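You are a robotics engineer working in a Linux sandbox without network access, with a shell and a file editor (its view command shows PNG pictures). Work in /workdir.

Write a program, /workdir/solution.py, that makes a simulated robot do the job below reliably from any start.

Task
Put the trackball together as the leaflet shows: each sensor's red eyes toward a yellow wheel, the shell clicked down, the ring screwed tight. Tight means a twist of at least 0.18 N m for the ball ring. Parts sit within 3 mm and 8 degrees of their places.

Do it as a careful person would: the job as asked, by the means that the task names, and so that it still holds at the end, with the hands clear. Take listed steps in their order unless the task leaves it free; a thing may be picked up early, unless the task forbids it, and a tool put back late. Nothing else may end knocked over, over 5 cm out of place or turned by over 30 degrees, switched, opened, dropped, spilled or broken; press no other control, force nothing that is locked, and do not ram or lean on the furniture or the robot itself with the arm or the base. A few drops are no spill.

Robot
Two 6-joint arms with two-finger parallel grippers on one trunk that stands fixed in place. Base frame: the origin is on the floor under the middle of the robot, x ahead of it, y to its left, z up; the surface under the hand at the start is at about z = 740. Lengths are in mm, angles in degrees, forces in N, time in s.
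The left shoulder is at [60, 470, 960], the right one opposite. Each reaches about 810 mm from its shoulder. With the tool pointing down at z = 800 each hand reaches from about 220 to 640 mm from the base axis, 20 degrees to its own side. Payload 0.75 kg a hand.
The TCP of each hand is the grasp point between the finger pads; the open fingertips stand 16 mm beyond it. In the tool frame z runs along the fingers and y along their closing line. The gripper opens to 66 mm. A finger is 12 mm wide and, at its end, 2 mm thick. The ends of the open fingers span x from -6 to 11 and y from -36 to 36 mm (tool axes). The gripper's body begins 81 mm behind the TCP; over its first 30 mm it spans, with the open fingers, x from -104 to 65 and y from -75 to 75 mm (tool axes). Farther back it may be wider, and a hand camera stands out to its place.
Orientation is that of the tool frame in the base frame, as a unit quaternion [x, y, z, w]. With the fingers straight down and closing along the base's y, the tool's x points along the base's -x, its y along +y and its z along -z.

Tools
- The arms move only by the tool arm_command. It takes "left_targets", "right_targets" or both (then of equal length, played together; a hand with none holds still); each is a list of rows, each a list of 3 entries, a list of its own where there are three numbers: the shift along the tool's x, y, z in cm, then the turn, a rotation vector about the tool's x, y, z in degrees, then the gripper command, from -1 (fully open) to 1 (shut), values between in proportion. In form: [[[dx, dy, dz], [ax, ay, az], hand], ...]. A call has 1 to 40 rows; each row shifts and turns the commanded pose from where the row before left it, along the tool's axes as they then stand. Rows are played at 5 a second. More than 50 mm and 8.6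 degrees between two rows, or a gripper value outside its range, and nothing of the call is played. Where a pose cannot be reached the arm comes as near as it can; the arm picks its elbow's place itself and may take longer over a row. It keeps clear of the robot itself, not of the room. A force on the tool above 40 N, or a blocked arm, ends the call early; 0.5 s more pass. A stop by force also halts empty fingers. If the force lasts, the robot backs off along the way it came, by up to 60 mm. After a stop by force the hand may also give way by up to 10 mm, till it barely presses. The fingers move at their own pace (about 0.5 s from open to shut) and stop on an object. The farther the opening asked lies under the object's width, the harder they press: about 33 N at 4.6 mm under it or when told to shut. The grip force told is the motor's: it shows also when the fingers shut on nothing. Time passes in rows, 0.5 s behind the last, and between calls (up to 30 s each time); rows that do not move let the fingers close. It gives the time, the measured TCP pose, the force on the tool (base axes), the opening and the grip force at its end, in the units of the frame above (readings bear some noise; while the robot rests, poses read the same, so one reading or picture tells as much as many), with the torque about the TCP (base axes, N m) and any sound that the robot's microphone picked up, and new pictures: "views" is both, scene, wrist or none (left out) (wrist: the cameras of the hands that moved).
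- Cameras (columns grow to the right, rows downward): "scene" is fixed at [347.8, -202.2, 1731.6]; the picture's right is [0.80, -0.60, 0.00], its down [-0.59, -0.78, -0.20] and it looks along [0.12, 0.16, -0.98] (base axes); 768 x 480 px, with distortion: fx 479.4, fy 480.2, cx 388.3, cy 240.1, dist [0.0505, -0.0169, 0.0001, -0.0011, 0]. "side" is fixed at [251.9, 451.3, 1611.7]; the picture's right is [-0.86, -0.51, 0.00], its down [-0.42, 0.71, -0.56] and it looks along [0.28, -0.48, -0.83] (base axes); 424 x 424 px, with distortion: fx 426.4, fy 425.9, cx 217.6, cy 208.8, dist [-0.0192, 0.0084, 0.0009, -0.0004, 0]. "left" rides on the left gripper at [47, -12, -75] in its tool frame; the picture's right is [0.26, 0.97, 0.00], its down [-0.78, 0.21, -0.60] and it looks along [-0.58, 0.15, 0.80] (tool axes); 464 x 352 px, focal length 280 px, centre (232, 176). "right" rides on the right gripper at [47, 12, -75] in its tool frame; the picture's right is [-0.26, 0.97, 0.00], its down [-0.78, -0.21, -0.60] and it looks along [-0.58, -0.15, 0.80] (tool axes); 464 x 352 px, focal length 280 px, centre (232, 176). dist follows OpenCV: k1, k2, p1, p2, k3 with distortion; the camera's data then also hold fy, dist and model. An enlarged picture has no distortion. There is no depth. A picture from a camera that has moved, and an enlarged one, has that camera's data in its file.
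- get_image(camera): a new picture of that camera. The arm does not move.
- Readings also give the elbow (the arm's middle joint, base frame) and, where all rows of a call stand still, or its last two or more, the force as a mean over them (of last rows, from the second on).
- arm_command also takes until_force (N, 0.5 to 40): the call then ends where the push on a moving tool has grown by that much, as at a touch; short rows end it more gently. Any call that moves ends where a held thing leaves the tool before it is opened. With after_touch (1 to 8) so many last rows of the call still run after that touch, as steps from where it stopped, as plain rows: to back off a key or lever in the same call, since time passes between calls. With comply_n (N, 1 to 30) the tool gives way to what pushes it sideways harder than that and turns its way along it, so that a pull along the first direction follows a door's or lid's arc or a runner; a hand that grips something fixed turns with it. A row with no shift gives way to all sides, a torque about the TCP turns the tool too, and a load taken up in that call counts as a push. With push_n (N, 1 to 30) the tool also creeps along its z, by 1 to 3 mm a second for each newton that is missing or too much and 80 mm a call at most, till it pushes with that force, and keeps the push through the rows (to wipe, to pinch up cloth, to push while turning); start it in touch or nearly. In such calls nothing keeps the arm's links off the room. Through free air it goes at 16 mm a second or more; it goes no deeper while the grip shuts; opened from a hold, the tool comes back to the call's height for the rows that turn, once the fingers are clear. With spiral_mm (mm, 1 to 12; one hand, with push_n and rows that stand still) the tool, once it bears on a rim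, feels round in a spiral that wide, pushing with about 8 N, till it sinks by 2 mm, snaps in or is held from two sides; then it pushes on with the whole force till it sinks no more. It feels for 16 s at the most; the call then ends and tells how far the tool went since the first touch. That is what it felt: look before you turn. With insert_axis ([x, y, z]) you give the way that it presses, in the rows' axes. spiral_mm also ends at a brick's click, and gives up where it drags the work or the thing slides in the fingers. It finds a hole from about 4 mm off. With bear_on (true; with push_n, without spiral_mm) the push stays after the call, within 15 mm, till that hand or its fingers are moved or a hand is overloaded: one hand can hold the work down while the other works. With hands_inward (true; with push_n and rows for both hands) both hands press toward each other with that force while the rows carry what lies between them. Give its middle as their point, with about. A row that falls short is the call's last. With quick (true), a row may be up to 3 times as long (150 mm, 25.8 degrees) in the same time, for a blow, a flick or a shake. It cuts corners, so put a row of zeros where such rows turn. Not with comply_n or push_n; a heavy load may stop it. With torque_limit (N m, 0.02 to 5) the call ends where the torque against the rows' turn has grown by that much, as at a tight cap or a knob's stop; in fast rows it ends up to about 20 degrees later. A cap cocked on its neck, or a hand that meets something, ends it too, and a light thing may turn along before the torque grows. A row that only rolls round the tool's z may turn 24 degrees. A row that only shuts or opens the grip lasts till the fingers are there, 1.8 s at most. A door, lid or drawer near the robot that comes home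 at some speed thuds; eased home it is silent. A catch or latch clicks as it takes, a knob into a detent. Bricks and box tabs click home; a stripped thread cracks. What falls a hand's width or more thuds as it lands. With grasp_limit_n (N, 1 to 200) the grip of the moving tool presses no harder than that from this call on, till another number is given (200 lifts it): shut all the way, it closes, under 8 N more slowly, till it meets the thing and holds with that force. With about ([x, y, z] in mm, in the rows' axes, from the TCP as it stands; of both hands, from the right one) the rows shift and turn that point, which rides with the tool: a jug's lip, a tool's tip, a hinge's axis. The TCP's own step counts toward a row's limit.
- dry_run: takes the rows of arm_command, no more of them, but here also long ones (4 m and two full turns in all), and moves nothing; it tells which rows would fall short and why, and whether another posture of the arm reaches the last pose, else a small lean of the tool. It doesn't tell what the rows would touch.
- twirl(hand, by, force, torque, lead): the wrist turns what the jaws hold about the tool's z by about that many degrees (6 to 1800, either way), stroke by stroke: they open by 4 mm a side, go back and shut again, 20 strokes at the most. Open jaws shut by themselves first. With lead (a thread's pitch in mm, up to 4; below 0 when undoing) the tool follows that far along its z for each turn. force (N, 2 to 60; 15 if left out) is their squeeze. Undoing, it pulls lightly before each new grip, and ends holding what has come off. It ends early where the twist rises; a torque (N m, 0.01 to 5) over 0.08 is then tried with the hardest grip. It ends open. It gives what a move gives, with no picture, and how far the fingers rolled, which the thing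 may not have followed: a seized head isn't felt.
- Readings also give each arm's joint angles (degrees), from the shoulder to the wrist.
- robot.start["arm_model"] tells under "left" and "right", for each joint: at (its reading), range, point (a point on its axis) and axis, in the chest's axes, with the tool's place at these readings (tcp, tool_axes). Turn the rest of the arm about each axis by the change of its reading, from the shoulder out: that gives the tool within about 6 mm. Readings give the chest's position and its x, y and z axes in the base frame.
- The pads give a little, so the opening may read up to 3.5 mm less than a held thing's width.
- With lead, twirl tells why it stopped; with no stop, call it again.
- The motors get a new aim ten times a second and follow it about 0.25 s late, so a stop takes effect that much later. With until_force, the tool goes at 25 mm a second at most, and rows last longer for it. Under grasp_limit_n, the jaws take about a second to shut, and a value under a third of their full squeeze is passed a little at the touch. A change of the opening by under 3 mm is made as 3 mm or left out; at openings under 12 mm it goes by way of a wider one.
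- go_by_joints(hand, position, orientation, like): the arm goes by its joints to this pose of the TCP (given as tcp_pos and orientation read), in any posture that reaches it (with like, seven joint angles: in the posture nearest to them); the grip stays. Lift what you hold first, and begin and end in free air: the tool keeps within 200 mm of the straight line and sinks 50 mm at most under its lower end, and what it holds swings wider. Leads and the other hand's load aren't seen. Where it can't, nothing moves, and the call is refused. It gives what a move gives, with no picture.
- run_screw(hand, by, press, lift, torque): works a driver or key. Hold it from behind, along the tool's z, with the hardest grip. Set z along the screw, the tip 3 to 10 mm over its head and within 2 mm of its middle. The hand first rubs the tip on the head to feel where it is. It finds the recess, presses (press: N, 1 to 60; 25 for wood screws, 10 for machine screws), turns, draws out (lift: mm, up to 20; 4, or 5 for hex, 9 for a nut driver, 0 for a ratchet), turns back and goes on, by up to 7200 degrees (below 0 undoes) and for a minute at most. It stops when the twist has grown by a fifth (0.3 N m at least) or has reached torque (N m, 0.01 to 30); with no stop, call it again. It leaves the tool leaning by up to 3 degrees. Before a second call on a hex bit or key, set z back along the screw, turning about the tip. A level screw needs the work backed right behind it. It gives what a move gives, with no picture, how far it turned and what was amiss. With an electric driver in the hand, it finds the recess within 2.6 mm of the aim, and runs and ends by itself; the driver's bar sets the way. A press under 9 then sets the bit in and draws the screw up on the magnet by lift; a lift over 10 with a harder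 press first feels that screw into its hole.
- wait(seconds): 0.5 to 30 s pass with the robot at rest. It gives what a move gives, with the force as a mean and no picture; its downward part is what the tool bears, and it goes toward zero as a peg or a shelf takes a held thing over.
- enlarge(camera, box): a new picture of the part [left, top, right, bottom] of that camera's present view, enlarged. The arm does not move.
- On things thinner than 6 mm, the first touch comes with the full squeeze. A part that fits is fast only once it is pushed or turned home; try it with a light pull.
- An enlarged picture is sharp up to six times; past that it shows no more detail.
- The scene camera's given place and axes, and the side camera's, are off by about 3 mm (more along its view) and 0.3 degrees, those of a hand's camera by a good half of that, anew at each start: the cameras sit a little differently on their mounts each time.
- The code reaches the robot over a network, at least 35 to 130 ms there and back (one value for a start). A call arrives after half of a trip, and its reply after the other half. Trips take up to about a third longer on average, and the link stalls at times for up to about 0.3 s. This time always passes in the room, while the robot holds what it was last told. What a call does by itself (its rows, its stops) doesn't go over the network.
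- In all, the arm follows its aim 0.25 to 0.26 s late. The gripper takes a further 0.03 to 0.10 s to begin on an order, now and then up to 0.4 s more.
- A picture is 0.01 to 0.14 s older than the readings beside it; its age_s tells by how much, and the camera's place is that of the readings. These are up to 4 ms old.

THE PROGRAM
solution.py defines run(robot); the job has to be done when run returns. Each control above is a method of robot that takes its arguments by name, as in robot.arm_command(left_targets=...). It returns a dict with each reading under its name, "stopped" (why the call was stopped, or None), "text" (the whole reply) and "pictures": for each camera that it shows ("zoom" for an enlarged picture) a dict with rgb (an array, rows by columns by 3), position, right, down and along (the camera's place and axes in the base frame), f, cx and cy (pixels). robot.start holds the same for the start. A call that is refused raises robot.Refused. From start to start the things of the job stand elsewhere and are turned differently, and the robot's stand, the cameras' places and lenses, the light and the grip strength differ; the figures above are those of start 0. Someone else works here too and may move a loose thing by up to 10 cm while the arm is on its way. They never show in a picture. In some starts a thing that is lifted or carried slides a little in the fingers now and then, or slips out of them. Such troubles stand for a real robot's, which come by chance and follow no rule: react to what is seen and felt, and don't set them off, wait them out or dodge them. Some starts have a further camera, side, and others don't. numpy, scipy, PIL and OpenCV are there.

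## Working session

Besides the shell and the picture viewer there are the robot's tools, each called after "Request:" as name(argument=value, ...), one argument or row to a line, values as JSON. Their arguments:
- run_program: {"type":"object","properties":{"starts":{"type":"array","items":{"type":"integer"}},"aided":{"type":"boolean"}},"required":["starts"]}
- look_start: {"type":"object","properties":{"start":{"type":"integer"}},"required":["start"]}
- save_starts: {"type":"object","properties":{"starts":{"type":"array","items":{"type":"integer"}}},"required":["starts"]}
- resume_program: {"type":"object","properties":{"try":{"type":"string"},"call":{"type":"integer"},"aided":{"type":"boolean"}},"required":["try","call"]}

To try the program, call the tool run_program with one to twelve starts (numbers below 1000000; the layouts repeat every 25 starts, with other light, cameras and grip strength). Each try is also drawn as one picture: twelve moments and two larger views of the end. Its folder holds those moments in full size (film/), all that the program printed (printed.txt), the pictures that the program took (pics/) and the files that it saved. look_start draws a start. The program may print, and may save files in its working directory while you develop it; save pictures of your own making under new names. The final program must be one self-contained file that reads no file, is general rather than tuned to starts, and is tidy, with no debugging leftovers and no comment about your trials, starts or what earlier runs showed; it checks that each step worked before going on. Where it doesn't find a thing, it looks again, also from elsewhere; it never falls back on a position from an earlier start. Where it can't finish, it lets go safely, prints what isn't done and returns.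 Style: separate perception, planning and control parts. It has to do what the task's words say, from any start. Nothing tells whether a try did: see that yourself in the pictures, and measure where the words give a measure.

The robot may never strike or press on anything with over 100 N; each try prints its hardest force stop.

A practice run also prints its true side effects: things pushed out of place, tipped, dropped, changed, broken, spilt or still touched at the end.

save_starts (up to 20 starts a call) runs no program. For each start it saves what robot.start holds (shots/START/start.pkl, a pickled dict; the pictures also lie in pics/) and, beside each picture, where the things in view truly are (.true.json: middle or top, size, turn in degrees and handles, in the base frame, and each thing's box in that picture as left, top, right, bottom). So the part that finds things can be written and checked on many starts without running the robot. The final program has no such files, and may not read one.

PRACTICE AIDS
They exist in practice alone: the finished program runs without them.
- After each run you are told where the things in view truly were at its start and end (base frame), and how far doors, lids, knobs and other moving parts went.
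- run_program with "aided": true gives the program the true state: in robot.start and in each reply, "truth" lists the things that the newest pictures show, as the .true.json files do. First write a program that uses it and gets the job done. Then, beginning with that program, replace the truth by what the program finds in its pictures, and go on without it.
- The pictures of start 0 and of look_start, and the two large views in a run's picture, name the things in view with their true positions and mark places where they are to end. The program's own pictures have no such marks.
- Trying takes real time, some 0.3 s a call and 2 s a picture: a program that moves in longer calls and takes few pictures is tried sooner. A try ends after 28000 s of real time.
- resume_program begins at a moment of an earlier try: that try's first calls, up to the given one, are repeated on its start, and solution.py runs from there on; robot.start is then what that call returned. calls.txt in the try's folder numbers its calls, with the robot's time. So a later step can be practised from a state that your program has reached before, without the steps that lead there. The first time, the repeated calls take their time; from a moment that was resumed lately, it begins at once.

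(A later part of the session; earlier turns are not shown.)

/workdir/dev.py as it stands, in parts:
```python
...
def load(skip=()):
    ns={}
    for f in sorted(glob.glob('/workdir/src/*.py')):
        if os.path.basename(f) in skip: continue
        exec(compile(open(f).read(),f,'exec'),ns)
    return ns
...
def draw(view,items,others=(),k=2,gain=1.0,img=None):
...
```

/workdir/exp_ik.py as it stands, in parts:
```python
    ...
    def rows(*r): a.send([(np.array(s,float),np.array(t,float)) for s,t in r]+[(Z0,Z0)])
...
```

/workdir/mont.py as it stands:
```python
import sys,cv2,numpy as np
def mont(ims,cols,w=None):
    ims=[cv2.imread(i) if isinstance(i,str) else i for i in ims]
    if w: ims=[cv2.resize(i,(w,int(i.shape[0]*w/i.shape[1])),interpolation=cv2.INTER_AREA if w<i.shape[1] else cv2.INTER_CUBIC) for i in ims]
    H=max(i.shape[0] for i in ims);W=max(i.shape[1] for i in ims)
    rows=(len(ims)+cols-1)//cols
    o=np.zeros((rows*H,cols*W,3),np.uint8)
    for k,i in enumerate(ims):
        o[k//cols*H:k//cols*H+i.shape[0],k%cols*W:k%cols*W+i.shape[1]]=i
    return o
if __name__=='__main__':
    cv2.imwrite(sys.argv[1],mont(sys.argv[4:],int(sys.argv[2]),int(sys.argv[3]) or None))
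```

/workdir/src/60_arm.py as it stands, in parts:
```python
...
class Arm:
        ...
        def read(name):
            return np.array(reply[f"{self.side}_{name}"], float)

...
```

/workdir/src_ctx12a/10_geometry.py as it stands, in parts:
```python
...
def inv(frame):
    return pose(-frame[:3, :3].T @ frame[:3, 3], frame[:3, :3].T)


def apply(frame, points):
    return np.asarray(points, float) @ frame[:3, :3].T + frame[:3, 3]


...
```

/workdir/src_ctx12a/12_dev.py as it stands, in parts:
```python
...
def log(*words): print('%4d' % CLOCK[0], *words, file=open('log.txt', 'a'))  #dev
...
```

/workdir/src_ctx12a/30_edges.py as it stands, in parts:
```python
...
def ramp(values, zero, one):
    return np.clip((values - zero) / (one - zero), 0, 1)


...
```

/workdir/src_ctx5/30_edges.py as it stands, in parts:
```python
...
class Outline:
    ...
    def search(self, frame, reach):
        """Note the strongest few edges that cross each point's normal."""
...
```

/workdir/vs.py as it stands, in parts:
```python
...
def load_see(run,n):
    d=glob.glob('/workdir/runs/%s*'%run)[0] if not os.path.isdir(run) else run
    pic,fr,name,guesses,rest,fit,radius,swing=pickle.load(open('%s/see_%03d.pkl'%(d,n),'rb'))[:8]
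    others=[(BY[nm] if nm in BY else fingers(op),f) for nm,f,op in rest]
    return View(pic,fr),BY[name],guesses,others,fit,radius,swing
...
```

```bash
cd /workdir; grep -n "seat sensor\|Setback\|pick " runs/053_start219/log.txt | cut -c1-150; awk '/seat sensor/{n++} n==2' runs/053_start219/log.txt | head -64 | cut -c1-250
```

```text
6:  24 pick base right [571.8 -19.3 740.2 | 0.1 0.2 yaw 103.8] cost 83 w 12.7 25.7 prog 1.0 tilt 30
38:  93 pick encoder roller left [505.5 143.4 758.0 | -6.9 -0.0 yaw -161.2] cost 21 w 12.0 24 prog 1 tilt 12
79: 164 pick encoder roller left [453.9 280.1 748.6 | -4.1 -0.0 yaw -4.3] cost 2 w 12.0 24 prog 1 tilt 4
112: 225 pick idler roller left [536.5 55.7 746.4 | -2.0 0.0 yaw 152.2] cost 54 w 12.0 20 prog 1 tilt 17
151: 296 pick sensor left [502.4 108.2 761.4 | -0.9 1.5 yaw -80.2] cost 23 w 24.0 36 prog 1 tilt 2
167: 320 seat sensor left
191: 366 pick sensor left [575.1 122.3 764.5 | -5.9 0.9 yaw -80.5] cost 35 w 24.0 36 prog 1 tilt 18
214: 398 seat sensor left
270: 486 Setback: the left hand does not come to rest at its place.
272: 496 seat sensor left
291: 536 Setback: the left hand does not come to rest at its place.
293: 545 seat sensor left
370: 648 pick sensor left [352.0 68.1 758.3 | -2.9 -1.3 yaw -167.0] cost 2 w 24.0 36 prog 1 tilt 3
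382: 664 seat sensor left
417: 724 pick shell right [499.5 -173.5 750.7 | 0.4 -0.3 yaw 76.0] cost 1 w 45.4 58 prog 1 tilt 1
426: 737 Setback: the right arm was stopped in row 8 (right hand): the held thing left the tool; the commanded pose is now the measured one.
433: 773 pick shell right [495.7 -172.2 750.7 | 0.4 -0.4 yaw 76.3] cost 0 w 45.4 58 prog 1 tilt 1
472: 839 pick ball right [564.3 -283.9 772.0 | -0.0 0.0 yaw -2.2] cost 0 w 38.1 54 prog 1 tilt 0
511: 909 pick ring right [463.5 -341.9 751.1 | -0.2 -0.1 yaw 1.9] cost 0 w 53.2 66 prog 1 tilt 0
 398 seat sensor left
 408   see#46 base r12 s0.78 l0.99 /3 n359 (-3.81 -0.10 0.80 | -0.2 0.5 -0.1)
 408    base [328.0 31.6 740.0 | -0.1 -0.1 yaw 99.5] [-0.86 -1.08  1.27  2.36 -1.03  1.22]
 410   see#47 base r12 s0.77 l0.89 /2 n351 (0.09 -0.12 -0.20 | -0.1 -0.3 0.1)
 410    base [327.9 31.5 739.9 | 0.1 -0.1 yaw 99.6] [-0.86 -1.08  1.28  2.43 -1.03  1.15]
 410   see#48 sensor r5 s0.88 l0.88 /9 n304 (0.21 2.07 3.57 | 0.1 0.1 2.5)
 410    stance 43 (0.00 0.00 0.00 | 0.0 -0.0 -0.0)
 414       try [ 0.02 -1.42  2.04] q [46.18 58.92 52.07 18.71 88.78 46.22] dq [ 0.03  0.13 -0.62  0.19  0.51 -0.  ] on [-0.    1.26 -0.08  0.02 -1.1  -0.42] sag [-0.04  0.43 -0.46  0.15 -0.06 -0.01] [-10.3  10.2   4. ]
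 416       try [-0.01 -1.46  1.89] q [46.2  58.58 52.7  18.7  88.17 46.09] dq [ 0.05 -0.21  0.01  0.18 -0.1  -0.14] on [-0.    1.26 -0.08  0.02 -1.1  -0.42] sag [-0.04  0.47 -0.46  0.12 -0.04  0.01] [-5.   4.6  4.9]
 418       try [ 0.86 -1.44  2.03] q [46.13 58.91 52.06 18.69 88.67 46.15] dq [-0.02  0.12 -0.63  0.17  0.39 -0.07] on [-0.    1.26 -0.08  0.02 -1.1  -0.42] sag [-0.04  0.45 -0.46  0.09 -0.1   0.03] [-9.6  9.6  4.5]
 419       try [ 0.51 -1.16  1.87] q [46.16 58.52 52.79 18.63 88.06 46.16] dq [ 0.01 -0.27  0.1   0.11 -0.21 -0.07] on [-0.    1.26 -0.08  0.02 -1.1  -0.42] sag [-0.04  0.49 -0.48  0.08 -0.07  0.04] [-4.7  4.5  5.3]
 421       try [ 0.89 -1.34  1.99] q [46.15 58.78 52.29 18.62 88.46 46.25] dq [-0.   -0.02 -0.4   0.1   0.18  0.03] on [-0.    1.26 -0.08  0.02 -1.1  -0.42] sag [-0.04  0.49 -0.41  0.06 -0.1   0.03] [-8.   9.1  5.3]
 423       try [ 1.11 -1.44  1.87] q [46.16 58.76 52.3  18.55 88.37 46.27] dq [ 0.01 -0.03 -0.39  0.03  0.1   0.05] on [-0.    1.26 -0.08  0.02 -1.1  -0.42] sag [-0.04  0.5  -0.35  0.06 -0.11  0.03] [ 3.  -2.4  6.9]
 425       try [ 0.74 -0.52  2.01] q [46.09 58.78 52.33 18.62 88.61 46.22] dq [-0.06 -0.01 -0.37  0.1   0.34 -0.01] on [-0.    1.26 -0.08  0.02 -1.1  -0.42] sag [-0.04  0.5  -0.29  0.06 -0.16  0.03] [-4.9  5.5  6.5]
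 427       try [ 0.87 -0.81  1.98] q [46.14 58.76 52.33 18.54 88.52 46.27] dq [-0.01 -0.03 -0.36  0.01  0.24  0.04] on [-0.    1.26 -0.08  0.02 -1.1  -0.42] sag [-0.04  0.5  -0.24  0.06 -0.2   0.02] [-0.3  1.4  5.5]
 429       try [ 1.   -1.28  1.9 ] q [46.1  58.71 52.44 18.69 88.31 46.16] dq [-0.05 -0.08 -0.25  0.16  0.03 -0.07] on [-0.    1.26 -0.08  0.02 -1.1  -0.42] sag [-0.04  0.51 -0.2   0.06 -0.2   0.03] [-8.8  8.8  5.5]
 430       try [ 0.35 -0.76  2.12] q [46.1  58.64 52.59 18.73 88.39 46.27] dq [-0.05 -0.15 -0.1   0.2   0.12  0.04] on [-0.    1.26 -0.08  0.02 -1.1  -0.42] sag [-0.04  0.54 -0.19  0.02 -0.22  0.02] [-9.2  9.4  5.5]
 430    settled 10 (0.76 -0.76 -2.01 | 0.2 0.1 -0.0)
 432       sink (7.15 -1.10 -14.94 | 0.3 0.1 0.1) lag 3.9 [-9.2  9.9 10.2]
 434       sink (6.87 -2.00 -14.91 | 0.6 0.1 0.2) lag 7.7 [-7.3  7.8 12.1]
 434    down (-0.77 2.25 13.38 | 0.6 -0.1 0.1)
 435   see#49 base r12 s0.76 l0.91 /2 n350 (-0.14 -0.27 -0.03 | -0.1 0.1 -0.0)
 435    base [328.0 31.5 740.0 | -0.0 -0.1 yaw 99.5] [-0.86 -1.07  1.28  2.46 -1.    1.13]
 435   see#50 sensor r5 s0.87 l0.94 /9 n185 (0.22 -0.89 -0.01 | 0.7 -1.1 0.0)
 435    stance 27 (0.00 0.00 0.00 | -0.0 0.0 0.0)
 438       try [-0.62  0.48  2.09] q [46.63 58.33 52.79 17.41 88.14 46.92] dq [ 0.03 -0.41  0.39 -0.05  0.01 -0.16] on [-0.    1.25 -0.06  0.02 -1.12 -0.41] sag [-0.03  0.58 -0.3   0.   -0.15  0.06] [-6.2  7.4  6.9]
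 440       try [ 0.1  -0.34  2.01] q [46.63 58.61 52.25 17.43 88.37 47.11] dq [ 0.03 -0.14 -0.15 -0.03  0.24  0.03] on [-0.    1.25 -0.06  0.02 -1.12 -0.41] sag [-0.03  0.6  -0.28  0.   -0.18  0.06] [-4.1  5.2  7.6]
 442       try [ 0.33 -0.8   2.03] q [46.6  58.58 52.3  17.55 88.22 46.9 ] dq [-0.   -0.16 -0.1   0.1   0.09 -0.18] on [-0.    1.25 -0.06  0.02 -1.12 -0.41] sag [-0.03  0.62 -0.26  0.   -0.19  0.08] [ 3.  -2.7  8.4]
 443       try [ 0.6  -1.2   2.07] q [46.58 58.86 51.79 17.6  88.59 47.21] dq [-0.02  0.11 -0.61  0.15  0.46  0.13] on [-0.    1.25 -0.06  0.02 -1.12 -0.41] sag [-0.03  0.6  -0.17 -0.02 -0.26  0.06] [-7.6  8.3  7.9]
 445       try [ 0.74 -1.31  2.04] q [46.6  58.74 51.99 17.57 88.35 47.06] dq [-0.   -0.01 -0.41  0.12  0.22 -0.02] on [-0.    1.25 -0.06  0.02 -1.12 -0.41] sag [-0.03  0.6  -0.11 -0.04 -0.29  0.07] [-6.6  6.5  6. ]
 447       try [ 0.1  -0.04  2.15] q [46.58 57.93 53.46 17.51 87.3  46.91] dq [-0.02 -0.81  1.06  0.06 -0.82 -0.17] on [-0.    1.25 -0.06  0.02 -1.12 -0.41] sag [-0.03  0.72 -0.26 -0.05 -0.17  0.09] [-6.8  8.1  6.6]
 449       try [ 0.33 -0.27  2.19] q [46.6  58.43 52.53 17.44 88.1  47.14] dq [ 0.   -0.31  0.13 -0.02 -0.02  0.06] on [-0.    1.25 -0.06  0.02 -1.12 -0.41] sag [-0.03  0.77 -0.28 -0.05 -0.17  0.08] [-7.6  8.9  8.1]
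 451       try [ 0.43 -0.38  2.19] q [46.6  58.47 52.46 17.44 88.14 47.15] dq [ 0.   -0.28  0.05 -0.02  0.01  0.07] on [-0.    1.25 -0.06  0.02 -1.12 -0.41] sag [-0.03  0.81 -0.28 -0.05 -0.17  0.07] [-3.1  4.5  8.4]
 453       try [ 0.85 -0.68  1.9 ] q [46.59 58.63 52.19 17.43 88.24 47.17] dq [-0.01 -0.11 -0.21 -0.02  0.12  0.09] on [-0.    1.25 -0.06  0.02 -1.12 -0.41] sag [-0.03  0.82 -0.25 -0.05 -0.19  0.06] [0.1 1.3 9. ]
 453    settled 9 (0.18 -0.72 -2.06 | 0.1 -0.1 0.0)
 454       sink (2.80 -1.01 -9.98 | 0.4 -0.5 0.0) lag -2.2 [-4.3  5.3  5.3]
 456       sink (1.94 -1.08 -8.74 | 0.4 -0.5 0.1) lag 0.3 [-5.1  5.2  7.8]
 457       sink (1.80 -1.25 -8.64 | 0.5 -0.4 0.1) lag 4.1 [-6.5  9.2 11.6]
 459       sink (1.73 -1.58 -8.62 | 0.5 -0.2 0.3) lag 8.0 [-3.   5.  14.8]
 459    down (-2.22 1.89 5.45 | 0.6 0.2 -0.0)
 461   see#51 base r12 s0.80 l0.87 /2 n373 (1.17 0.93 -0.14 | -0.1 0.0 1.0)
 461    base [326.6 32.5 739.9 | -0.0 -0.2 yaw 100.4] [-0.87 -1.07  1.29  2.5  -0.95  1.1 ]
 461   see#52 sensor r5 s0.83 l0.92 /9 n174 (-0.01 0.00 0.14 | -1.4 0.1 -0.0)
 461    stance 57 (0.84 0.00 -0.03 | 0.0 4.0 0.0)
 464       try [ 2.02  1.08 -2.94] q [47.35 54.53 60.16 15.7  80.44 47.63] dq [-0.22  0.26  0.06 -0.07 -0.43  0.14] on [-0.    1.25  0.01  0.07 -1.19 -0.4 ] sag [ 0.02  0.68 -0.31  0.01  0.01  0.01] [-1.6  2.3  2.4]
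 466       try [ 1.89  0.84 -1.45] q [47.41 54.5  59.9  15.6  80.81 47.58] dq [-0.15  0.23 -0.2  -0.18 -0.06  0.09] on [-0.    1.25  0.01  0.07 -1.19 -0.4 ] sag [ 0.05  0.64 -0.28  0.04  0.02  0.  ] [-4.2  4.8  2.5]
 468       try [ 1.83  0.89 -1.46] q [47.39 54.26 60.35 15.68 80.38 47.44] dq [-0.17 -0.01  0.24 -0.09 -0.49 -0.04] on [-0.    1.25  0.01  0.07 -1.19 -0.4 ] sag [ 0.09  0.64 -0.32  0.05  0.09  0.01] [-2.4  2.9  2.8]
 470       try [ 1.9   0.89 -0.74] q [47.37 54.32 60.13 15.7  80.68 47.71] dq [-0.19  0.05  0.02 -0.08 -0.19  0.22] on [-0.    1.25  0.01  0.07 -1.19 -0.4 ] sag [ 0.12  0.64 -0.32  0.07  0.12 -0.03] [ 2.8 -2.2  2.1]
 472       try [ 2.01  0.93 -0.97] q [47.41 54.32 60.13 15.58 80.63 47.43] dq [-0.16  0.05  0.02 -0.19 -0.24 -0.06] on [-0.    1.25  0.01  0.07 -1.19 -0.4 ] sag [ 0.15  0.63 -0.32  0.1   0.16 -0.02] [-2.5  4.   3.8]
 474       try [ 2.03  0.95 -0.61] q [47.44 54.2  60.25 15.5  80.52 47.47] dq [-0.12 -0.07  0.14 -0.28 -0.35 -0.02] on [-0.    1.25  0.01  0.07 -1.19 -0.4 ] sag [ 0.17  0.64 -0.32  0.14  0.21 -0.01] [ 4.  -2.7  2.6]
 476       try [ 1.92  0.96 -0.71] q [47.46 54.25 60.18 15.47 80.6  47.75] dq [-0.1  -0.02  0.07 -0.31 -0.27  0.26] on [-0.    1.25  0.01  0.07 -1.19 -0.4 ] sag [ 0.18  0.64 -0.33  0.18  0.25 -0.05] [ 3.  -1.7  2.4]
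 478       try [ 1.92  0.97 -0.61] q [47.46 54.26 60.15 15.45 80.64 47.65] dq [-0.1  -0.02  0.04 -0.33 -0.23  0.16] on [-0.    1.25  0.01  0.07 -1.19 -0.4 ] sag [ 0.2   0.64 -0.34  0.23  0.28 -0.08] [-2.4  4.5  3.6]
 480       try [1.76 1.06 0.24] q [47.41 54.29 59.97 15.58 80.96 47.5 ] dq [-0.15  0.02 -0.13 -0.2   0.09  0.01] on [-0.    1.25  0.01  0.07 -1.19 -0.4 ] sag [ 0.22  0.64 -0.32  0.26  0.27 -0.08] [ 4.2 -2.6  2.8]
 482       try [1.76 1.15 0.24] q [47.4  54.26 60.03 15.59 80.92 47.59] dq [-0.16 -0.01 -0.08 -0.19  0.05  0.11] on [-0.    1.25  0.01  0.07 -1.19 -0.4 ] sag [ 0.25  0.64 -0.31  0.29  0.26 -0.09] [ 2.1 -1.1  3.4]
 484       try [1.76 1.15 0.14] q [47.4  54.27 60.03 15.59 80.91 47.59] dq [-0.16 -0.   -0.08 -0.18  0.04  0.1 ] on [-0.    1.25  0.01  0.07 -1.19 -0.4 ] sag [ 0.27  0.64 -0.3   0.32  0.25 -0.11] [ 3.2 -0.8  2.5]
 486       try [1.56 1.25 0.44] q [47.41 54.19 60.13 15.59 80.9  47.59] dq [-0.16 -0.08  0.02 -0.18  0.03  0.11] on [-0.    1.25  0.01  0.07 -1.19 -0.4 ] sag [ 0.29  0.65 -0.3   0.34  0.25 -0.12] [-1.9  5.2  4.6]
 486 Setback: the left hand does not come to rest at its place.
 496 survey scene shell(491 -174 749;76)3.3 base(323 38 740;101)1.9 leaflet(686 -91 740;-99)1.7 roller h(530 170 739;-80)1.9 shell ho(515 -243 740;-90)2.4 ball(562 -287 767;-0)2.5 ring(462 -344 745;2)2.0
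```

```bash
cd /workdir; sed -n 186,221p runs/053_start219/log.txt | grep -v "try \[" | cut -c1-200; echo ...;  sed -n 272,416p runs/053_start219/log.txt | grep -v "try \[" | cut -c1-160; cat vs.py
```

```text
 356   see#40 base r12 s0.78 l0.48 /3 n361 (0.08 -0.18 -0.18 | -0.0 0.0 0.1)
 356    base [328.2 33.9 739.9 | -0.1 -0.0 yaw 99.4] [-0.87 -1.2   1.56  2.29 -1.09  1.17]
 356   see#41 sensor r4 s0.83 l0.98 /7 n314 (0.25 -0.48 -0.39 | -0.6 2.0 -0.2)
 366   see#42 roller holder r16 s0.75 l0.97 /1 n338 (-3.15 -3.18 -1.20 | -0.2 0.5 0.5)
 366   see#43 sensor r18 s0.92 l0.93 /9 n352 (-4.65 -5.37 2.50 | -9.2 1.5 179.2)
 366 pick sensor left [575.1 122.3 764.5 | -5.9 0.9 yaw -80.5] cost 35 w 24.0 36 prog 1 tilt 18
 368   see#44 sensor r6 s0.87 l0.95 /7 n364 (-0.04 0.07 -1.80 | 0.8 0.3 -0.1)
 373    settled 2 (-0.52 0.46 1.42 | 0.1 0.0 -0.1)
 374       sink (3.07 -0.19 -9.81 | 0.3 0.0 -0.2) lag 2.8 [-1.2  0.4  2.7]
 376       sink (1.07 0.93 -5.02 | -0.0 -0.0 -0.2) lag 1.6 [-7.1  3.4  2.5]
 378       sink (-0.53 1.50 -1.32 | -0.2 -0.2 -0.2) lag 1.6 [-6.7  3.2  2.6]
 379       sink (-1.25 1.74 0.45 | -0.2 -0.3 -0.3) lag 0.8 [-5.4  2.7  2.1]
 390    settled 6 (-0.54 -0.01 0.18 | -0.0 -0.2 -0.2)
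 391       sink (0.57 -0.93 -1.17 | 0.3 0.0 -0.1) lag 1.3 [-3.4  1.6  2.3]
 392       sink (0.66 -1.12 -1.03 | 0.3 0.0 -0.1) lag 2.5 [-5.7  2.7  2.1]
 393       sink (0.25 -1.22 -0.01 | 0.3 0.0 -0.1) lag 2.5 [-7.1  3.6  2.1]
 393    at (0.25 -1.22 -0.01 | 0.3 0.0 -0.1)
 395    width 22.7
 398    lifted [-1.88  1.26 -4.69] [-0.6  0.  -5. ]
 398   see#45 sensor r5 s0.91 l0.94 /9 n349 (-1.63 0.16 1.76 | 0.8 3.7 0.6)
 398 seat sensor left
 408   see#46 base r12 s0.78 l0.99 /3 n359 (-3.81 -0.10 0.80 | -0.2 0.5 -0.1)
 408    base [328.0 31.6 740.0 | -0.1 -0.1 yaw 99.5] [-0.86 -1.08  1.27  2.36 -1.03  1.22]
 410   see#47 base r12 s0.77 l0.89 /2 n351 (0.09 -0.12 -0.20 | -0.1 -0.3 0.1)
 410    base [327.9 31.5 739.9 | 0.1 -0.1 yaw 99.6] [-0.86 -1.08  1.28  2.43 -1.03  1.15]
 410   see#48 sensor r5 s0.88 l0.88 /9 n304 (0.21 2.07 3.57 | 0.1 0.1 2.5)
 410    stance 43 (0.00 0.00 0.00 | 0.0 -0.0 -0.0)
...
 496 seat sensor left
 507   see#53 base r30 s0.77 l0.96 /4 n351 (-4.86 -1.82 0.08 | 0.1 0.1 -0.4)
 507    base [325.7 34.8 740.0 | 0.1 0.0 yaw 101.3] [-0.92 -1.28  1.68  2.4  -1.13  1.24]
 510   see#54 base r12 s0.76 l0.96 /4 n358 (-0.06 -0.53 -0.15 | -0.1 -0.1 0.0)
 510    base [326.3 34.7 739.9 | 0.1 -0.0 yaw 101.3] [-0.93 -1.3   1.7   2.45 -1.18  1.18]
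 510   see#55 sensor r5 s0.85 l0.91 /9 n179 (1.37 -0.31 -4.10 | 0.3 -1.0 -2.4)
 510    stance 11 (0.00 0.00 0.00 | 0.0 0.0 -0.0)
 536 Setback: the left hand does not come to rest at its place.
 545 survey scene shell(491 -174 749;76)3.3 base(323 39 740;102)2.0 leaflet(686 -91 740;-99)1.7 roller h(530 170 739;-80)1.9 shell ho(515 -243 740;-90)2.5 ball(
 545 seat sensor left
 557   see#56 base r30 s0.80 l0.85 /3 n358 (-3.90 -2.34 0.16 | -0.0 0.0 -0.2)
 557    base [325.4 36.4 740.0 | 0.0 0.0 yaw 101.5] [-0.94 -1.44  2.03  2.44 -1.27  1.13]
 559   see#57 base r12 s0.80 l0.84 /2 n368 (-0.29 -0.00 0.16 | -0.0 0.0 -0.0)
 559    base [325.5 36.1 740.1 | 0.0 -0.0 yaw 101.5] [-0.95 -1.43  2.03  2.45 -1.28  1.12]
 559   see#58 sensor r5 s0.92 l0.92 /9 n332 (-0.03 -1.03 -3.10 | -1.9 0.8 0.2)
 559    stance 9 (0.00 0.00 0.00 | 0.0 0.0 -0.0)
 575    settled 7 (-0.93 0.47 1.00 | -0.2 -0.1 -0.1)
 577       sink (5.45 -0.14 -11.92 | -0.0 -0.1 -0.2) lag 3.9 [-3.2  3.1  6.4]
 578       sink (4.88 -0.38 -12.10 | 0.1 -0.0 -0.1) lag 7.8 [-0.3  2.1 10.3]
 578    down (-1.05 0.08 10.01 | 0.0 0.0 0.2)
 579   see#59 base r12 s0.81 l0.88 /3 n377 (-0.21 0.18 -0.32 | -0.1 0.0 0.0)
 579    base [325.3 35.8 739.9 | -0.0 -0.0 yaw 101.6] [-0.95 -1.43  2.02  2.47 -1.26  1.12]
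 579   see#60 sensor r5 s0.86 l0.93 /9 n176 (0.54 -0.01 -0.60 | 0.3 -2.6 0.0)
 579    stance 8 (0.00 0.00 0.00 | -0.0 -0.0 -0.0)
 585    settled 2 (-0.18 0.13 0.81 | -0.1 -0.1 -0.0)
 586       sink (5.03 -0.62 -11.55 | -0.0 -0.1 0.0) lag 2.9 [-1.6  1.5  5.5]
 588       sink (4.93 -0.84 -11.49 | -0.0 -0.1 0.0) lag 6.8 [-2.8  5.2 10. ]
 588    down (-0.16 0.61 9.51 | 0.0 0.1 -0.0)
 589   see#61 base r12 s0.80 l0.92 /2 n366 (0.33 -0.37 -0.21 | 0.2 -0.0 -0.0)
 589    base [325.7 36.1 739.8 | -0.0 0.1 yaw 101.5] [-0.94 -1.46  2.02  2.43 -1.27  1.14]
 589   see#62 sensor r5 s0.86 l0.93 /9 n176 (-0.20 -0.03 0.16 | -0.3 1.0 -0.0)
 589    stance 8 (0.00 0.00 0.00 | -0.0 -0.0 -0.0)
 602    settled 6 (0.57 -0.04 -0.26 | -0.3 0.0 0.0)
 604       sink (5.26 -0.75 -12.04 | 0.0 -0.2 -0.2) lag 2.2 [-1.   1.3  5.7]
 605       sink (5.29 -1.09 -11.96 | 0.1 -0.1 -0.1) lag 6.1 [-3.8  2.4  8.3]
 605    down (0.65 0.78 10.10 | 0.1 0.1 0.2)
 606   see#63 base r12 s0.79 l0.89 /1 n364 (-0.02 0.30 0.29 | -0.2 -0.1 -0.1)
 606    base [325.4 36.0 740.1 | 0.0 -0.1 yaw 101.5] [-0.94 -1.45  2.02  2.46 -1.27  1.13]
 606   see#64 sensor r5 s0.90 l0.93 /9 n306 (-0.04 0.90 3.82 | 1.2 0.6 -0.0)
 606    stance 12 (0.00 0.00 0.00 | -0.0 -0.0 -0.0)
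 621    settled 7 (0.06 0.26 -1.48 | 0.0 0.2 -0.1)
 622       sink (4.50 -0.93 -12.27 | 0.2 -0.1 0.1) lag 1.2 [ 0.6 -0.6  3. ]
 624       sink (2.63 -0.91 -9.19 | 0.2 -0.1 0.1) lag 1.6 [-1.4  1.1  4.3]
 625       sink (2.41 -1.04 -7.98 | 0.2 -0.1 0.2) lag 4.4 [-2.5  4.1  8.2]
 627       sink (2.30 -1.14 -7.97 | 0.5 0.0 0.1) lag 8.3 [-5.2  6.4 13.3]
 627    down (-2.25 1.14 5.19 | 0.5 -0.0 0.1)
 628   see#65 base r12 s0.76 l0.92 /3 n350 (1.08 0.46 -0.32 | -0.1 0.1 1.4)
 628    base [324.6 37.1 739.8 | -0.1 -0.1 yaw 102.8] [-0.95 -1.45  2.02  2.48 -1.23  1.13]
 628   see#66 sensor r5 s0.90 l0.93 /9 n297 (0.03 -0.86 -3.62 | -0.6 -0.1 0.1)
 628    stance 9 (0.00 0.00 0.00 | 0.0 0.0 -0.0)
 632    settled 1 (-0.87 0.17 1.12 | -0.1 -0.0 0.2)
 633       sink (4.00 -0.04 -11.17 | 0.0 -0.1 0.2) lag 2.7 [ 2.5 -1.4  2.2]
 635       sink (1.77 1.17 -7.08 | 0.0 -0.0 0.0) lag 2.0 [-1.   1.7  3.3]
 637       sink (0.93 0.96 -5.50 | 0.0 -0.0 0.0) lag 4.2 [-1.   2.4  6.7]
 638       sink (0.71 0.91 -5.36 | 0.2 -0.1 -0.1) lag 8.0 [-2.6  5.3 11.4]
 638    down (-1.69 -0.05 2.13 | 0.1 0.1 0.1)
 638   see#67 sensor r5 s0.90 l0.93 /9 n298 (-0.18 1.14 3.91 | 1.0 1.0 -0.0)
 638    gave way 4.079025391965098 1.4535593909158229
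 644   see#68 base r12 s0.78 l0.88 /4 n362 (0.60 0.39 0.13 | 0.1 -0.0 -0.2)
 644    base [324.0 37.6 740.0 | -0.0 -0.0 yaw 102.6] [-0.95 -1.45  2.02  2.48 -1.22  1.14]
 644   see#69 sensor r4 s0.94 l0.95 /7 n344 (1.11 -0.36 -2.74 | -0.7 -0.2 -0.1)
 644   see#70 sensor r12 s0.84 l0.84 /9 n316 (1.24 0.40 2.88 | 1.9 -1.4 -179.8)
 648   see#71 sensor r18 s0.79 l0.88 /9 n360 (2.27 1.97 -4.53 | 6.4 0.7 -179.6)
 648 pick sensor left [352.0 68.1 758.3 | -2.9 -1.3 yaw -167.0] cost 2 w 24.0 36 prog 1 tilt 3
 651   see#72 sensor r6 s0.68 l0.89 /7 n315 (0.37 0.30 2.25 | 0.6 0.8 -0.3)
 653    settled 1 (0.55 -0.12 -0.45 | -0.2 0.1 -0.2)
 655       sink (0.32 0.43 -9.81 | -0.2 0.2 -0.2) lag 0.3 [ 0.8 -0.7  2.9]
 656       sink (0.40 0.65 -5.45 | -0.2 0.2 -0.2) lag -0.0 [0.3 0.2 2.5]
 658       sink (0.75 0.32 -2.02 | -0.2 0.2 -0.2) lag 0.5 [ 1.1 -1.5  2.7]
 659       sink (0.79 0.17 0.15 | -0.2 0.2 -0.2) lag 0.3 [ 1.  -1.   2.8]
 659    at (0.79 0.17 0.15 | -0.2 0.2 -0.2)
 661    width 22.7
 664    lifted [-1.    0.81 -1.8 ] [-0.4  0.2 -4.6]
 664   see#73 sensor r5 s0.74 l0.95 /9 n341 (-1.00 -0.09 -0.18 | -0.9 1.6 -0.3)
 664 seat sensor left
 666   see#74 base r12 s0.80 l0.94 /3 n360 (1.48 -0.91 -0.52 | 0.1 -0.0 -0.0)
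 666    base [325.0 39.2 739.9 | -0.0 0.0 yaw 102.6] [-0.96 -1.46  1.94  2.44 -1.16  1.1 ]
 668   see#75 base r12 s0.77 l0.84 /3 n353 (0.02 -0.12 0.47 | -0.0 -0.1 -0.2)
 668    base [325.1 39.1 740.2 | 0.0 0.0 yaw 102.4] [-0.95 -1.44  1.94  2.44 -1.18  1.12]
 668   see#76 sensor r5 s0.73 l0.80 /9 n341 (0.00 0.02 -0.25 | 0.1 -0.7 -0.1)
 668    stance 1 (0.00 0.00 0.00 | -0.0 0.0 -0.0)
 677    settled 4 (0.45 -0.19 -0.20 | -0.0 0.1 -0.0)
 678       sink (0.50 -0.05 -10.85 | -0.0 0.1 -0.1) lag 0.1 [ 2.1 -1.7  2. ]
 680       sink (0.31 0.31 -7.28 | -0.0 -0.0 0.0) lag 0.6 [-0.5  1.6  2.7]
 682       sink (0.10 0.33 -3.32 | -0.0 -0.0 0.0) lag 0.6 [-0.3  0.4  3.2]
 683       sink (-0.03 -0.01 -3.23 | -0.0 -0.0 0.0) lag 3.8 [ 0.7 -0.1  8.1]
 685       sink (-0.21 -0.37 -3.12 | 0.1 -0.1 0.0) lag 7.0 [-0.5  1.9 12.6]
 685    down (-0.26 0.33 0.12 | 0.1 0.1 -0.0)
 685   see#77 sensor r5 s0.56 l0.90 /9 n231 (-0.25 -0.06 -0.41 | 0.7 0.2 -0.4)
 685    gave way 0.4845725966601636 0.8607506391855339
 691   see#78 base r12 s0.79 l0.76 /3 n353 (0.07 0.12 -0.26 | 0.2 0.0 -0.0)
 691    base [325.4 39.2 740.0 | -0.0 0.2 yaw 102.4] [-0.96 -1.43  1.91  2.36 -1.19  1.09]
 691   see#79 sensor r4 s0.70 l0.90 /7 n324 (0.97 -0.24 0.74 | -0.5 2.8 0.1)
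 698   see#80 base r12 s0.85 l0.95 /1 n379 (-0.26 -1.02 -0.12 | -0.4 -0.1 0.1)
 698    base [326.1 38.9 739.9 | 0.1 -0.2 yaw 102.5] [-0.95 -1.44  1.9   2.43 -1.2   1.13]
 698   see#81 encoder roller r4 s0.92 l0.72 /1 n413 (-0.16 0.15 0.20 | 0.5 0.0 0.2)
 698   see#82 encoder roller r4 s0.85 l0.72 /3 n325 (0.33 0.37 -0.14 | 1.0 1.1 -0.1)
 698   see#83 idler roller r4 s0.99 l1.00 /1 n189 (0.24 -0.41 -0.69 | -1.2 -1.5 0.9)
 698   see#84 sensor r4 s0.81 l0.82 /7 n363 (0.22 -0.49 -0.50 | 0.1 4.3 0.3)
 698   see#85 sensor r4 s0.67 l0.84 /7 n315 (-0.65 -0.21 -0.57 | -0.9 4.4 0.6)
 714   see#86 base r30 s0.79 l0.98 /3 n357 (-1.10 1.37 -0.95 | 0.3 0.2 0.8)
 714    base [326.3 38.6 740.0 | 0.0 0.0 yaw 102.6] [ 1.23 -0.37  0.08 -1.94 -1.94  1.25]
 716   see#87 base r12 s0.78 l0.93 /1 n343 (-0.63 -0.04 0.04 | 0.1 0.4 0.1)
 716    base [326.8 38.8 740.0 | -0.2 0.0 yaw 102.6] [ 1.19 -0.38  0.12 -1.83 -2.14  1.19]
 724   see#88 shell r18 s0.89 l1.00 /3 n236 (2.29 -7.95 2.08 | -0.3 -0.4 -0.5)
from lab import *
BY={v[0]:k for k,v in KINDS.items()}
def load_see(run,n):
    d=glob.glob('/workdir/runs/%s*'%run)[0] if not os.path.isdir(run) else run
    pic,fr,name,guesses,rest,fit,radius,swing=pickle.load(open('%s/see_%03d.pkl'%(d,n),'rb'))[:8]
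    others=[(BY[nm] if nm in BY else fingers(op),f) for nm,f,op in rest]
    return View(pic,fr),BY[name],guesses,others,fit,radius,swing
if __name__=='__main__':
    run=sys.argv[1]; ims=[]
    for n in map(int,sys.argv[2:]):
        v,sh,g,o,fit,r,sw=load_see(run,n)
        im=draw(v,[(sh,fit)],o,k=1.2,gain=1.3)
        cv2.putText(im,'%d'%n,(5,22),0,0.8,(0,255,255),2); ims.append(im)
    cols=min(3,len(ims)); 
    while len(ims)%cols: ims.append(np.zeros_like(ims[0]))
    cv2.imwrite('v/see.jpg',np.vstack([np.hstack(ims[i:i+cols]) for i in range(0,len(ims),cols)]))
```

```bash
cd /workdir; export OMP_NUM_THREADS=1 OPENBLAS_NUM_THREADS=1; cat lab.py | head -60; python vs.py 053_start219 45 48 50 58 64 66
```

```text
from dev import *
import time
SHAPES={'trackball base':BASE,'encoder roller':ENCODER,'sensor board':SENSOR,'idler roller':IDLER,'trackball shell':SHELL,'ball ring':RING,'tracker ball':BALL,'shell holder':SHELL_HOLDER,'roller holder':ROLLER_HOLDER}
DROP={'trackball base':12,'trackball shell':16,'ball ring':5,'shell holder':14,'roller holder':14}
def truth_things(reply):
    out=[]
    for t in reply['truth'] if isinstance(reply['truth'],list) else reply['truth']['things']:
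        if t['name'] in SHAPES or t['name']=='tracker ball':
            c=np.array(t['centre'],float); c[2]-=DROP.get(t['name'],0)
            out.append(Thing(SHAPES.get(t['name']),flat(*c,t['yaw'])))
    return out
N=[0]
def note(tag,view,items=(),others=(),k=1.5):
    N[0]+=1
    cv2.imwrite('dbg_%02d_%s.jpg'%(N[0],tag),draw(view,items,others,k=k,gain=1.3))
    pickle.dump((view.picture,view.frame,[f for s,f in items]),open('dbg_%02d_%s.pkl'%(N[0],tag),'wb'))
def fmt(F): return '[%.1f %.1f %.1f | %.1f %.1f yaw %.1f]'%(*F[:3,3],*np.degrees(np.arcsin(F[2,:2])),heading(F[:3,0]))
def rel(A,B):
    D=inv(A)@B; return '(%.2f %.2f %.2f | %.1f %.1f %.1f)'%(*D[:3,3],*turn_of(D[:3,:3]))
class Proxy:
    def __init__(s,robot,start): s._r=robot; s.start=start; s.n=0; s.Refused=robot.Refused
    def __getattr__(s,k):
        f=getattr(s._r,k)
        def g(**kw): s.n+=1; return f(**kw)
        return g
def save_ckpt(name,robot,arms,extra):
    robot.wait(seconds=0.5)
    pickle.dump((robot.start,robot.n,[{k:v for k,v in a.__dict__.items() if k not in('robot','chain')} for a in arms],extra),open(f'/workdir/ckpt_{name}.pkl','wb')); print('CKPT',name,'call',robot.n)
def load_ckpt(name,robot):
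    start,n,ds,extra=pickle.load(open(f'/workdir/ckpt_{name}.pkl','rb')); robot=Proxy(robot,start); robot.n=n; arms=[]
    for d in ds: a=Arm(robot,d['side']); a.__dict__.update(d); arms.append(a)
    return robot,arms,extra

NS['note']=lambda *a: None
NS['log']=lambda *a: None
```

View /workdir/v/see.jpg

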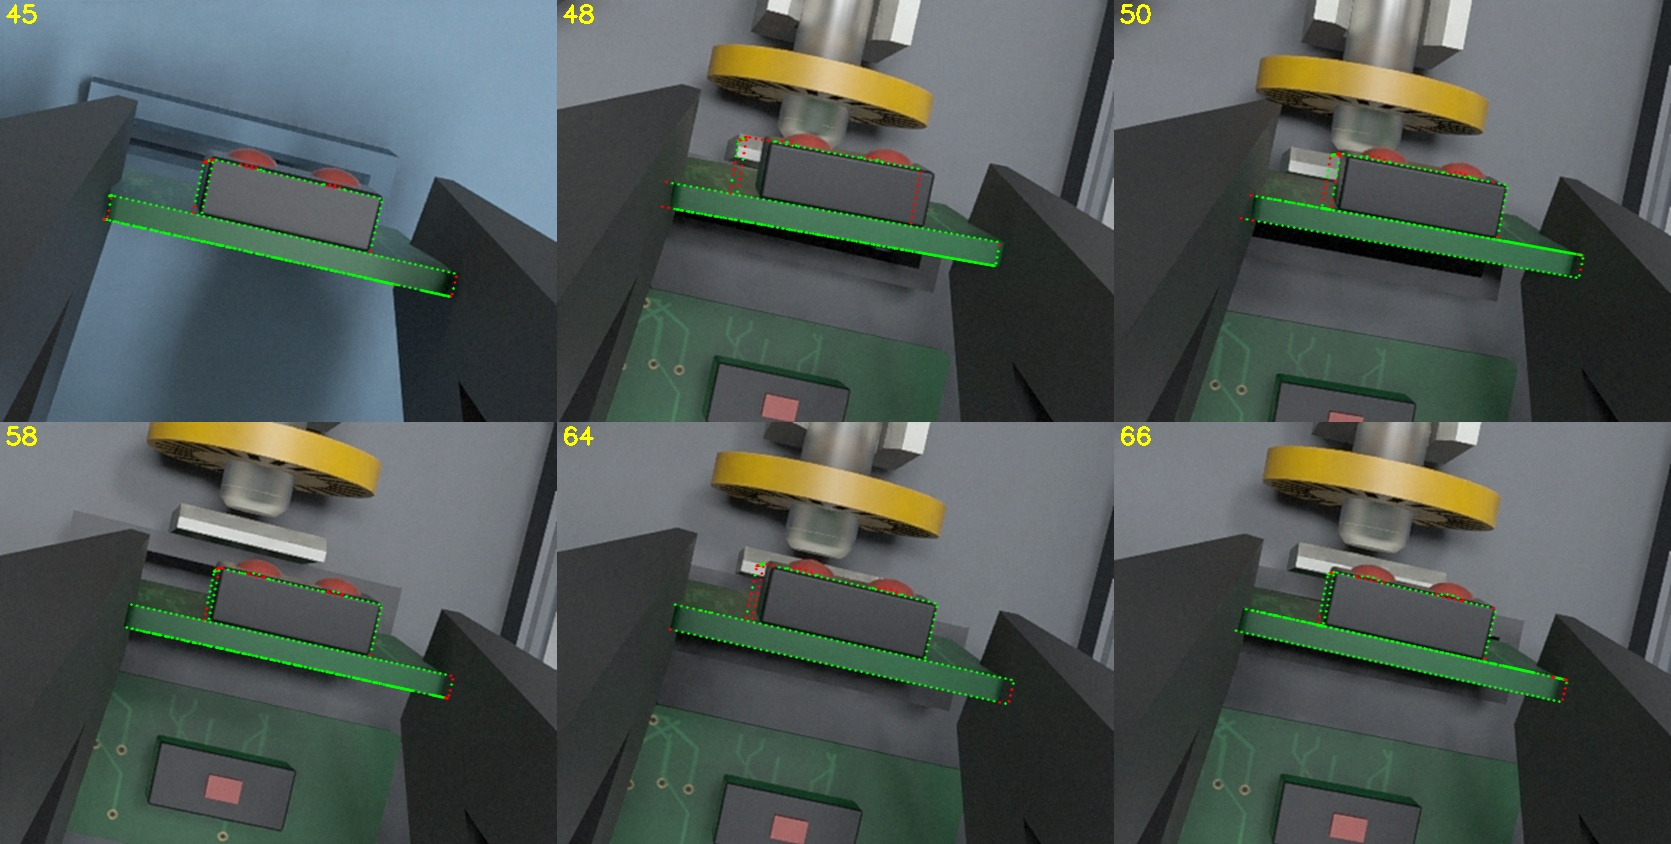

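```bash
cd /workdir; export OMP_NUM_THREADS=1 OPENBLAS_NUM_THREADS=1; cat dev.py | head -40; nproc; cat > ih.py <<'E'
from vs import *
import re
def dataset():
    out=[]
    for d in sorted(glob.glob('/workdir/runs/0[45]*_start*')):
        if int(d.split('/')[-1][:3])<46 or not os.path.exists(d+'/log.txt'): continue
        L=open(d+'/log.txt').read().splitlines()
        for i,l in enumerate(L):
            m=re.search(r'see#(\d+) sensor r5 ',l)
            if m: out.append((d,int(m.group(1)),'gave way' in ''.join(L[i+1:i+2]), 'lifted' in L[i-1]))
    return out
if __name__=='__main__':
    D=dataset(); print(len(D)); rows=[]
    for d,n,seated,first in D:
        v,sh,g,o,fit,r,sw=load_see(d,n)
        hand=o[0][1]; H=inv(hand)@fit
        s=np.sign(H[1,1])
        eye=apply(inv(fit),v.frame[:3,3])
        a=np.degrees(np.arctan2(eye[0],eye[2]-12))
        mid=apply(H,(0,0,5))
        rows.append((a,mid[1],np.degrees(H[1,0]),np.degrees(H[1,2]),seated,first))
    R=np.array(rows,float); pickle.dump((D,R),open('ih.pkl','wb'))
    for lo,hi in ((-90,-40),(-40,-20),(-20,-10),(-10,-3),(-3,3),(3,10),(10,20),(20,40),(40,90)):
        m=(R[:,0]>=lo)&(R[:,0]<hi)
        if m.any(): print(lo,hi,m.sum(),'mean',R[m,1:4].mean(0),'sd',R[m,1:4].std(0),'max',np.abs(R[m,1:4]).max(0))
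E
python ih.py
```

```text
# dev helper: exec the source parts into one namespace
import glob,pickle,sys,json,os
def load(skip=()):
    ns={}
    for f in sorted(glob.glob('/workdir/src/*.py')):
        if os.path.basename(f) in skip: continue
        exec(compile(open(f).read(),f,'exec'),ns)
    return ns
NS=load(); globals().update(NS)
np.set_printoptions(suppress=True,precision=2,linewidth=200)
from mont import mont
def draw(view,items,others=(),k=2,gain=1.0,img=None):
    im=view.rgb[...,::-1] if img is None else img
    if gain!=1: im=(255*(im/255.)**(1/gain)).astype(np.uint8)
    im=cv2.resize(im,None,fx=k,fy=k,interpolation=cv2.INTER_CUBIC)
    for shape,frame in items:
        o=Outline(view,shape,frame,others,most=3000)
        if len(o.index)==0: continue
        m=np.abs(o.crossings(frame,3)[0]).min(1)
        for p,mm,st in zip(o.locate(frame)[0],m,o.step):
            c=(0,255,0) if abs(mm)<1 else (0,0,255)
            cv2.circle(im,tuple(int(x) for x in np.round(((p+.5)*k-.5)*16)),12,c,-1,cv2.LINE_AA,4)
    return im
def refine(make,params,free,groups,rounds=(5,3,3,2),fixed_pose=False,spacing=0.7,slack=(20,20,20,10,10,10),most=1500):
    """groups: list of dict(views, frame, others); fits free params of make(params)->solids"""
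    P=dict(params)
    for reach in rounds:
        sh=Shape(make(P),spacing)
        # derivative of sample points by nearest corners
        D=[]
        for n in free:
            Q=dict(P); Q[n]+=1e-3; s2=make(Q); d=[]
            for a,b in zip(sh.solids,s2):
                if not a.trace: continue
                dc=(b.corners-a.corners)/1e-3
                for e0,e1 in a.ends:
                    i0=np.abs(a.corners-e0).sum(1).argmin(); i1=np.abs(a.corners-e1).sum(1).argmin()
                    c=max(1,int(np.linalg.norm(e1-e0)/spacing)); t=((np.arange(c)+.5)/c)[:,None]
                    d.append(dc[i0]*(1-t)+dc[i1]*t)
            D.append(np.concatenate(d))
1
316
-90 -40 6 mean [ 0.14  0.7  -0.44] sd [0.12 0.82 0.89] max [0.33 2.05 2.18]
-40 -20 51 mean [ 0.08  0.17 -0.49] sd [0.09 0.6  1.13] max [0.24 1.97 3.63]
-20 -10 2 mean [0.11 1.11 0.05] sd [0.28 0.06 0.11] max [0.38 1.18 0.16]
-3 3 31 mean [-0.19 -0.32 -0.84] sd [0.64 1.12 1.29] max [2.11 3.11 3.67]
3 10 7 mean [0.02 0.07 0.12] sd [0.11 0.16 1.49] max [0.27 0.28 2.66]
10 20 31 mean [ 0.01 -0.11 -1.45] sd [0.1  0.36 1.32] max [0.28 0.9  4.66]
20 40 186 mean [ 0.05 -0.18 -0.94] sd [0.11 0.46 1.28] max [0.87 2.03 6.37]
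40 90 2 mean [-0.08 -0.9  -0.44] sd [0.   0.1  0.03] max [0.08 1.   0.48]
```

```bash
cd /workdir; export OMP_NUM_THREADS=1 OPENBLAS_NUM_THREADS=1; cat > ih2.py <<'E'
from ih import *
D,R=pickle.load(open('ih.pkl','rb'))
ims=[]; seen=set()
for (d,n,seated,first),r in zip(D,R):
    if abs(r[0])<10:
        print(d.split('/')[-1],n,seated,first,r[:4])
        if '053_start219' in d and n not in (45,48,64): continue
        v,sh,g,o,fit,rad,sw=load_see(d,n)
        im=draw(v,[(sh,fit)],o,k=0.6,gain=1.4)
        log=v.log; green=ramp(log[...,1]-np.maximum(log[...,0],log[...,2]),0.02,0.16)
        gi=cv2.resize(np.repeat((green*255).astype(np.uint8)[...,None],3,2),im.shape[1::-1])
        cv2.putText(im,'%s %d'%(d.split('/')[-1][1:].replace('start',''),n),(3,16),0,0.55,(0,255,255),1); ims+=[im,gi]
cols=6
while len(ims)%cols: ims.append(np.zeros_like(ims[0]))
cv2.imwrite('v/see.jpg',np.vstack([np.hstack(ims[i:i+cols]) for i in range(0,len(ims),cols)]))
E
python ih2.py
```

```text
048_start144 43 False True [-0.57 -0.06  0.1  -0.18]
048_start144 46 False False [ 1.96 -0.1   0.19  0.02]
048_start157 65 False True [-0.57  0.38 -0.39 -0.58]
049_start19 27 False True [-0.47 -0.33 -0.44 -0.3 ]
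049_start19 31 False False [-0.5  -0.33 -0.41 -0.64]
049_start19 33 False False [-0.47  0.26  0.35 -1.31]
049_start19 35 False False [-0.47  0.27  0.47 -1.39]
049_start19 37 False False [ 0.65  0.46  0.6  -2.39]
049_start19 39 False False [-0.5   0.38  0.59 -3.48]
049_start19 41 False False [-0.5   0.39  0.6  -3.67]
049_start19 44 False False [-0.51  0.38  0.94 -3.25]
049_start19 48 False False [-0.52  0.48  1.09 -1.34]
049_start19 52 False False [-0.5   0.86  1.12 -0.5 ]
049_start20 25 False True [-0.54 -0.03  0.95 -0.99]
049_start20 29 False False [ 1.08  0.03  0.64 -1.95]
049_start7 40 False False [ 7.86 -0.03  0.11  0.84]
049_start7 42 False False [ 8.6  -0.08  0.28  1.59]
050_start140 46 True False [ 5.59 -0.    0.2   1.21]
050_start169 46 False True [8.24 0.06 0.09 1.15]
050_start169 49 False False [ 0.52 -0.05 -0.04  0.51]
050_start169 51 False False [-0.6  -0.08 -0.08  0.32]
050_start169 53 False False [ 8.3  -0.07  0.04  0.25]
050_start169 54 True False [ 0.63 -0.1   0.02 -0.3 ]
050_start170 47 True False [ 7.16  0.   -0.25 -2.66]
050_start179 45 False True [-0.55 -0.14  0.1  -0.59]
053_start19 43 False True [ 0.38  0.31  0.24 -3.17]
053_start19 47 True False [ 8.45  0.27 -0.01 -1.56]
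053_start219 45 False True [-0.59 -0.09 -0.59  0.78]
053_start219 48 False False [-0.54 -2.11 -3.11  0.83]
053_start219 50 False False [ 0.53 -1.17 -3.09  1.57]
053_start219 52 False False [ 0.46 -1.29 -3.06  0.15]
053_start219 55 False False [ 0.34 -1.04 -0.7   0.47]
053_start219 58 False False [-0.54 -0.19 -0.93 -1.41]
053_start219 60 False False [ 2.08 -0.15 -1.   -1.08]
053_start219 62 False False [ 1.09 -0.14 -0.95 -1.37]
053_start219 64 False False [ 0.45 -1.03 -0.91 -0.19]
053_start219 66 False False [ 0.52 -0.21 -1.05 -0.82]
053_start219 67 True False [-0.5  -1.32 -1.03  0.2 ]
```

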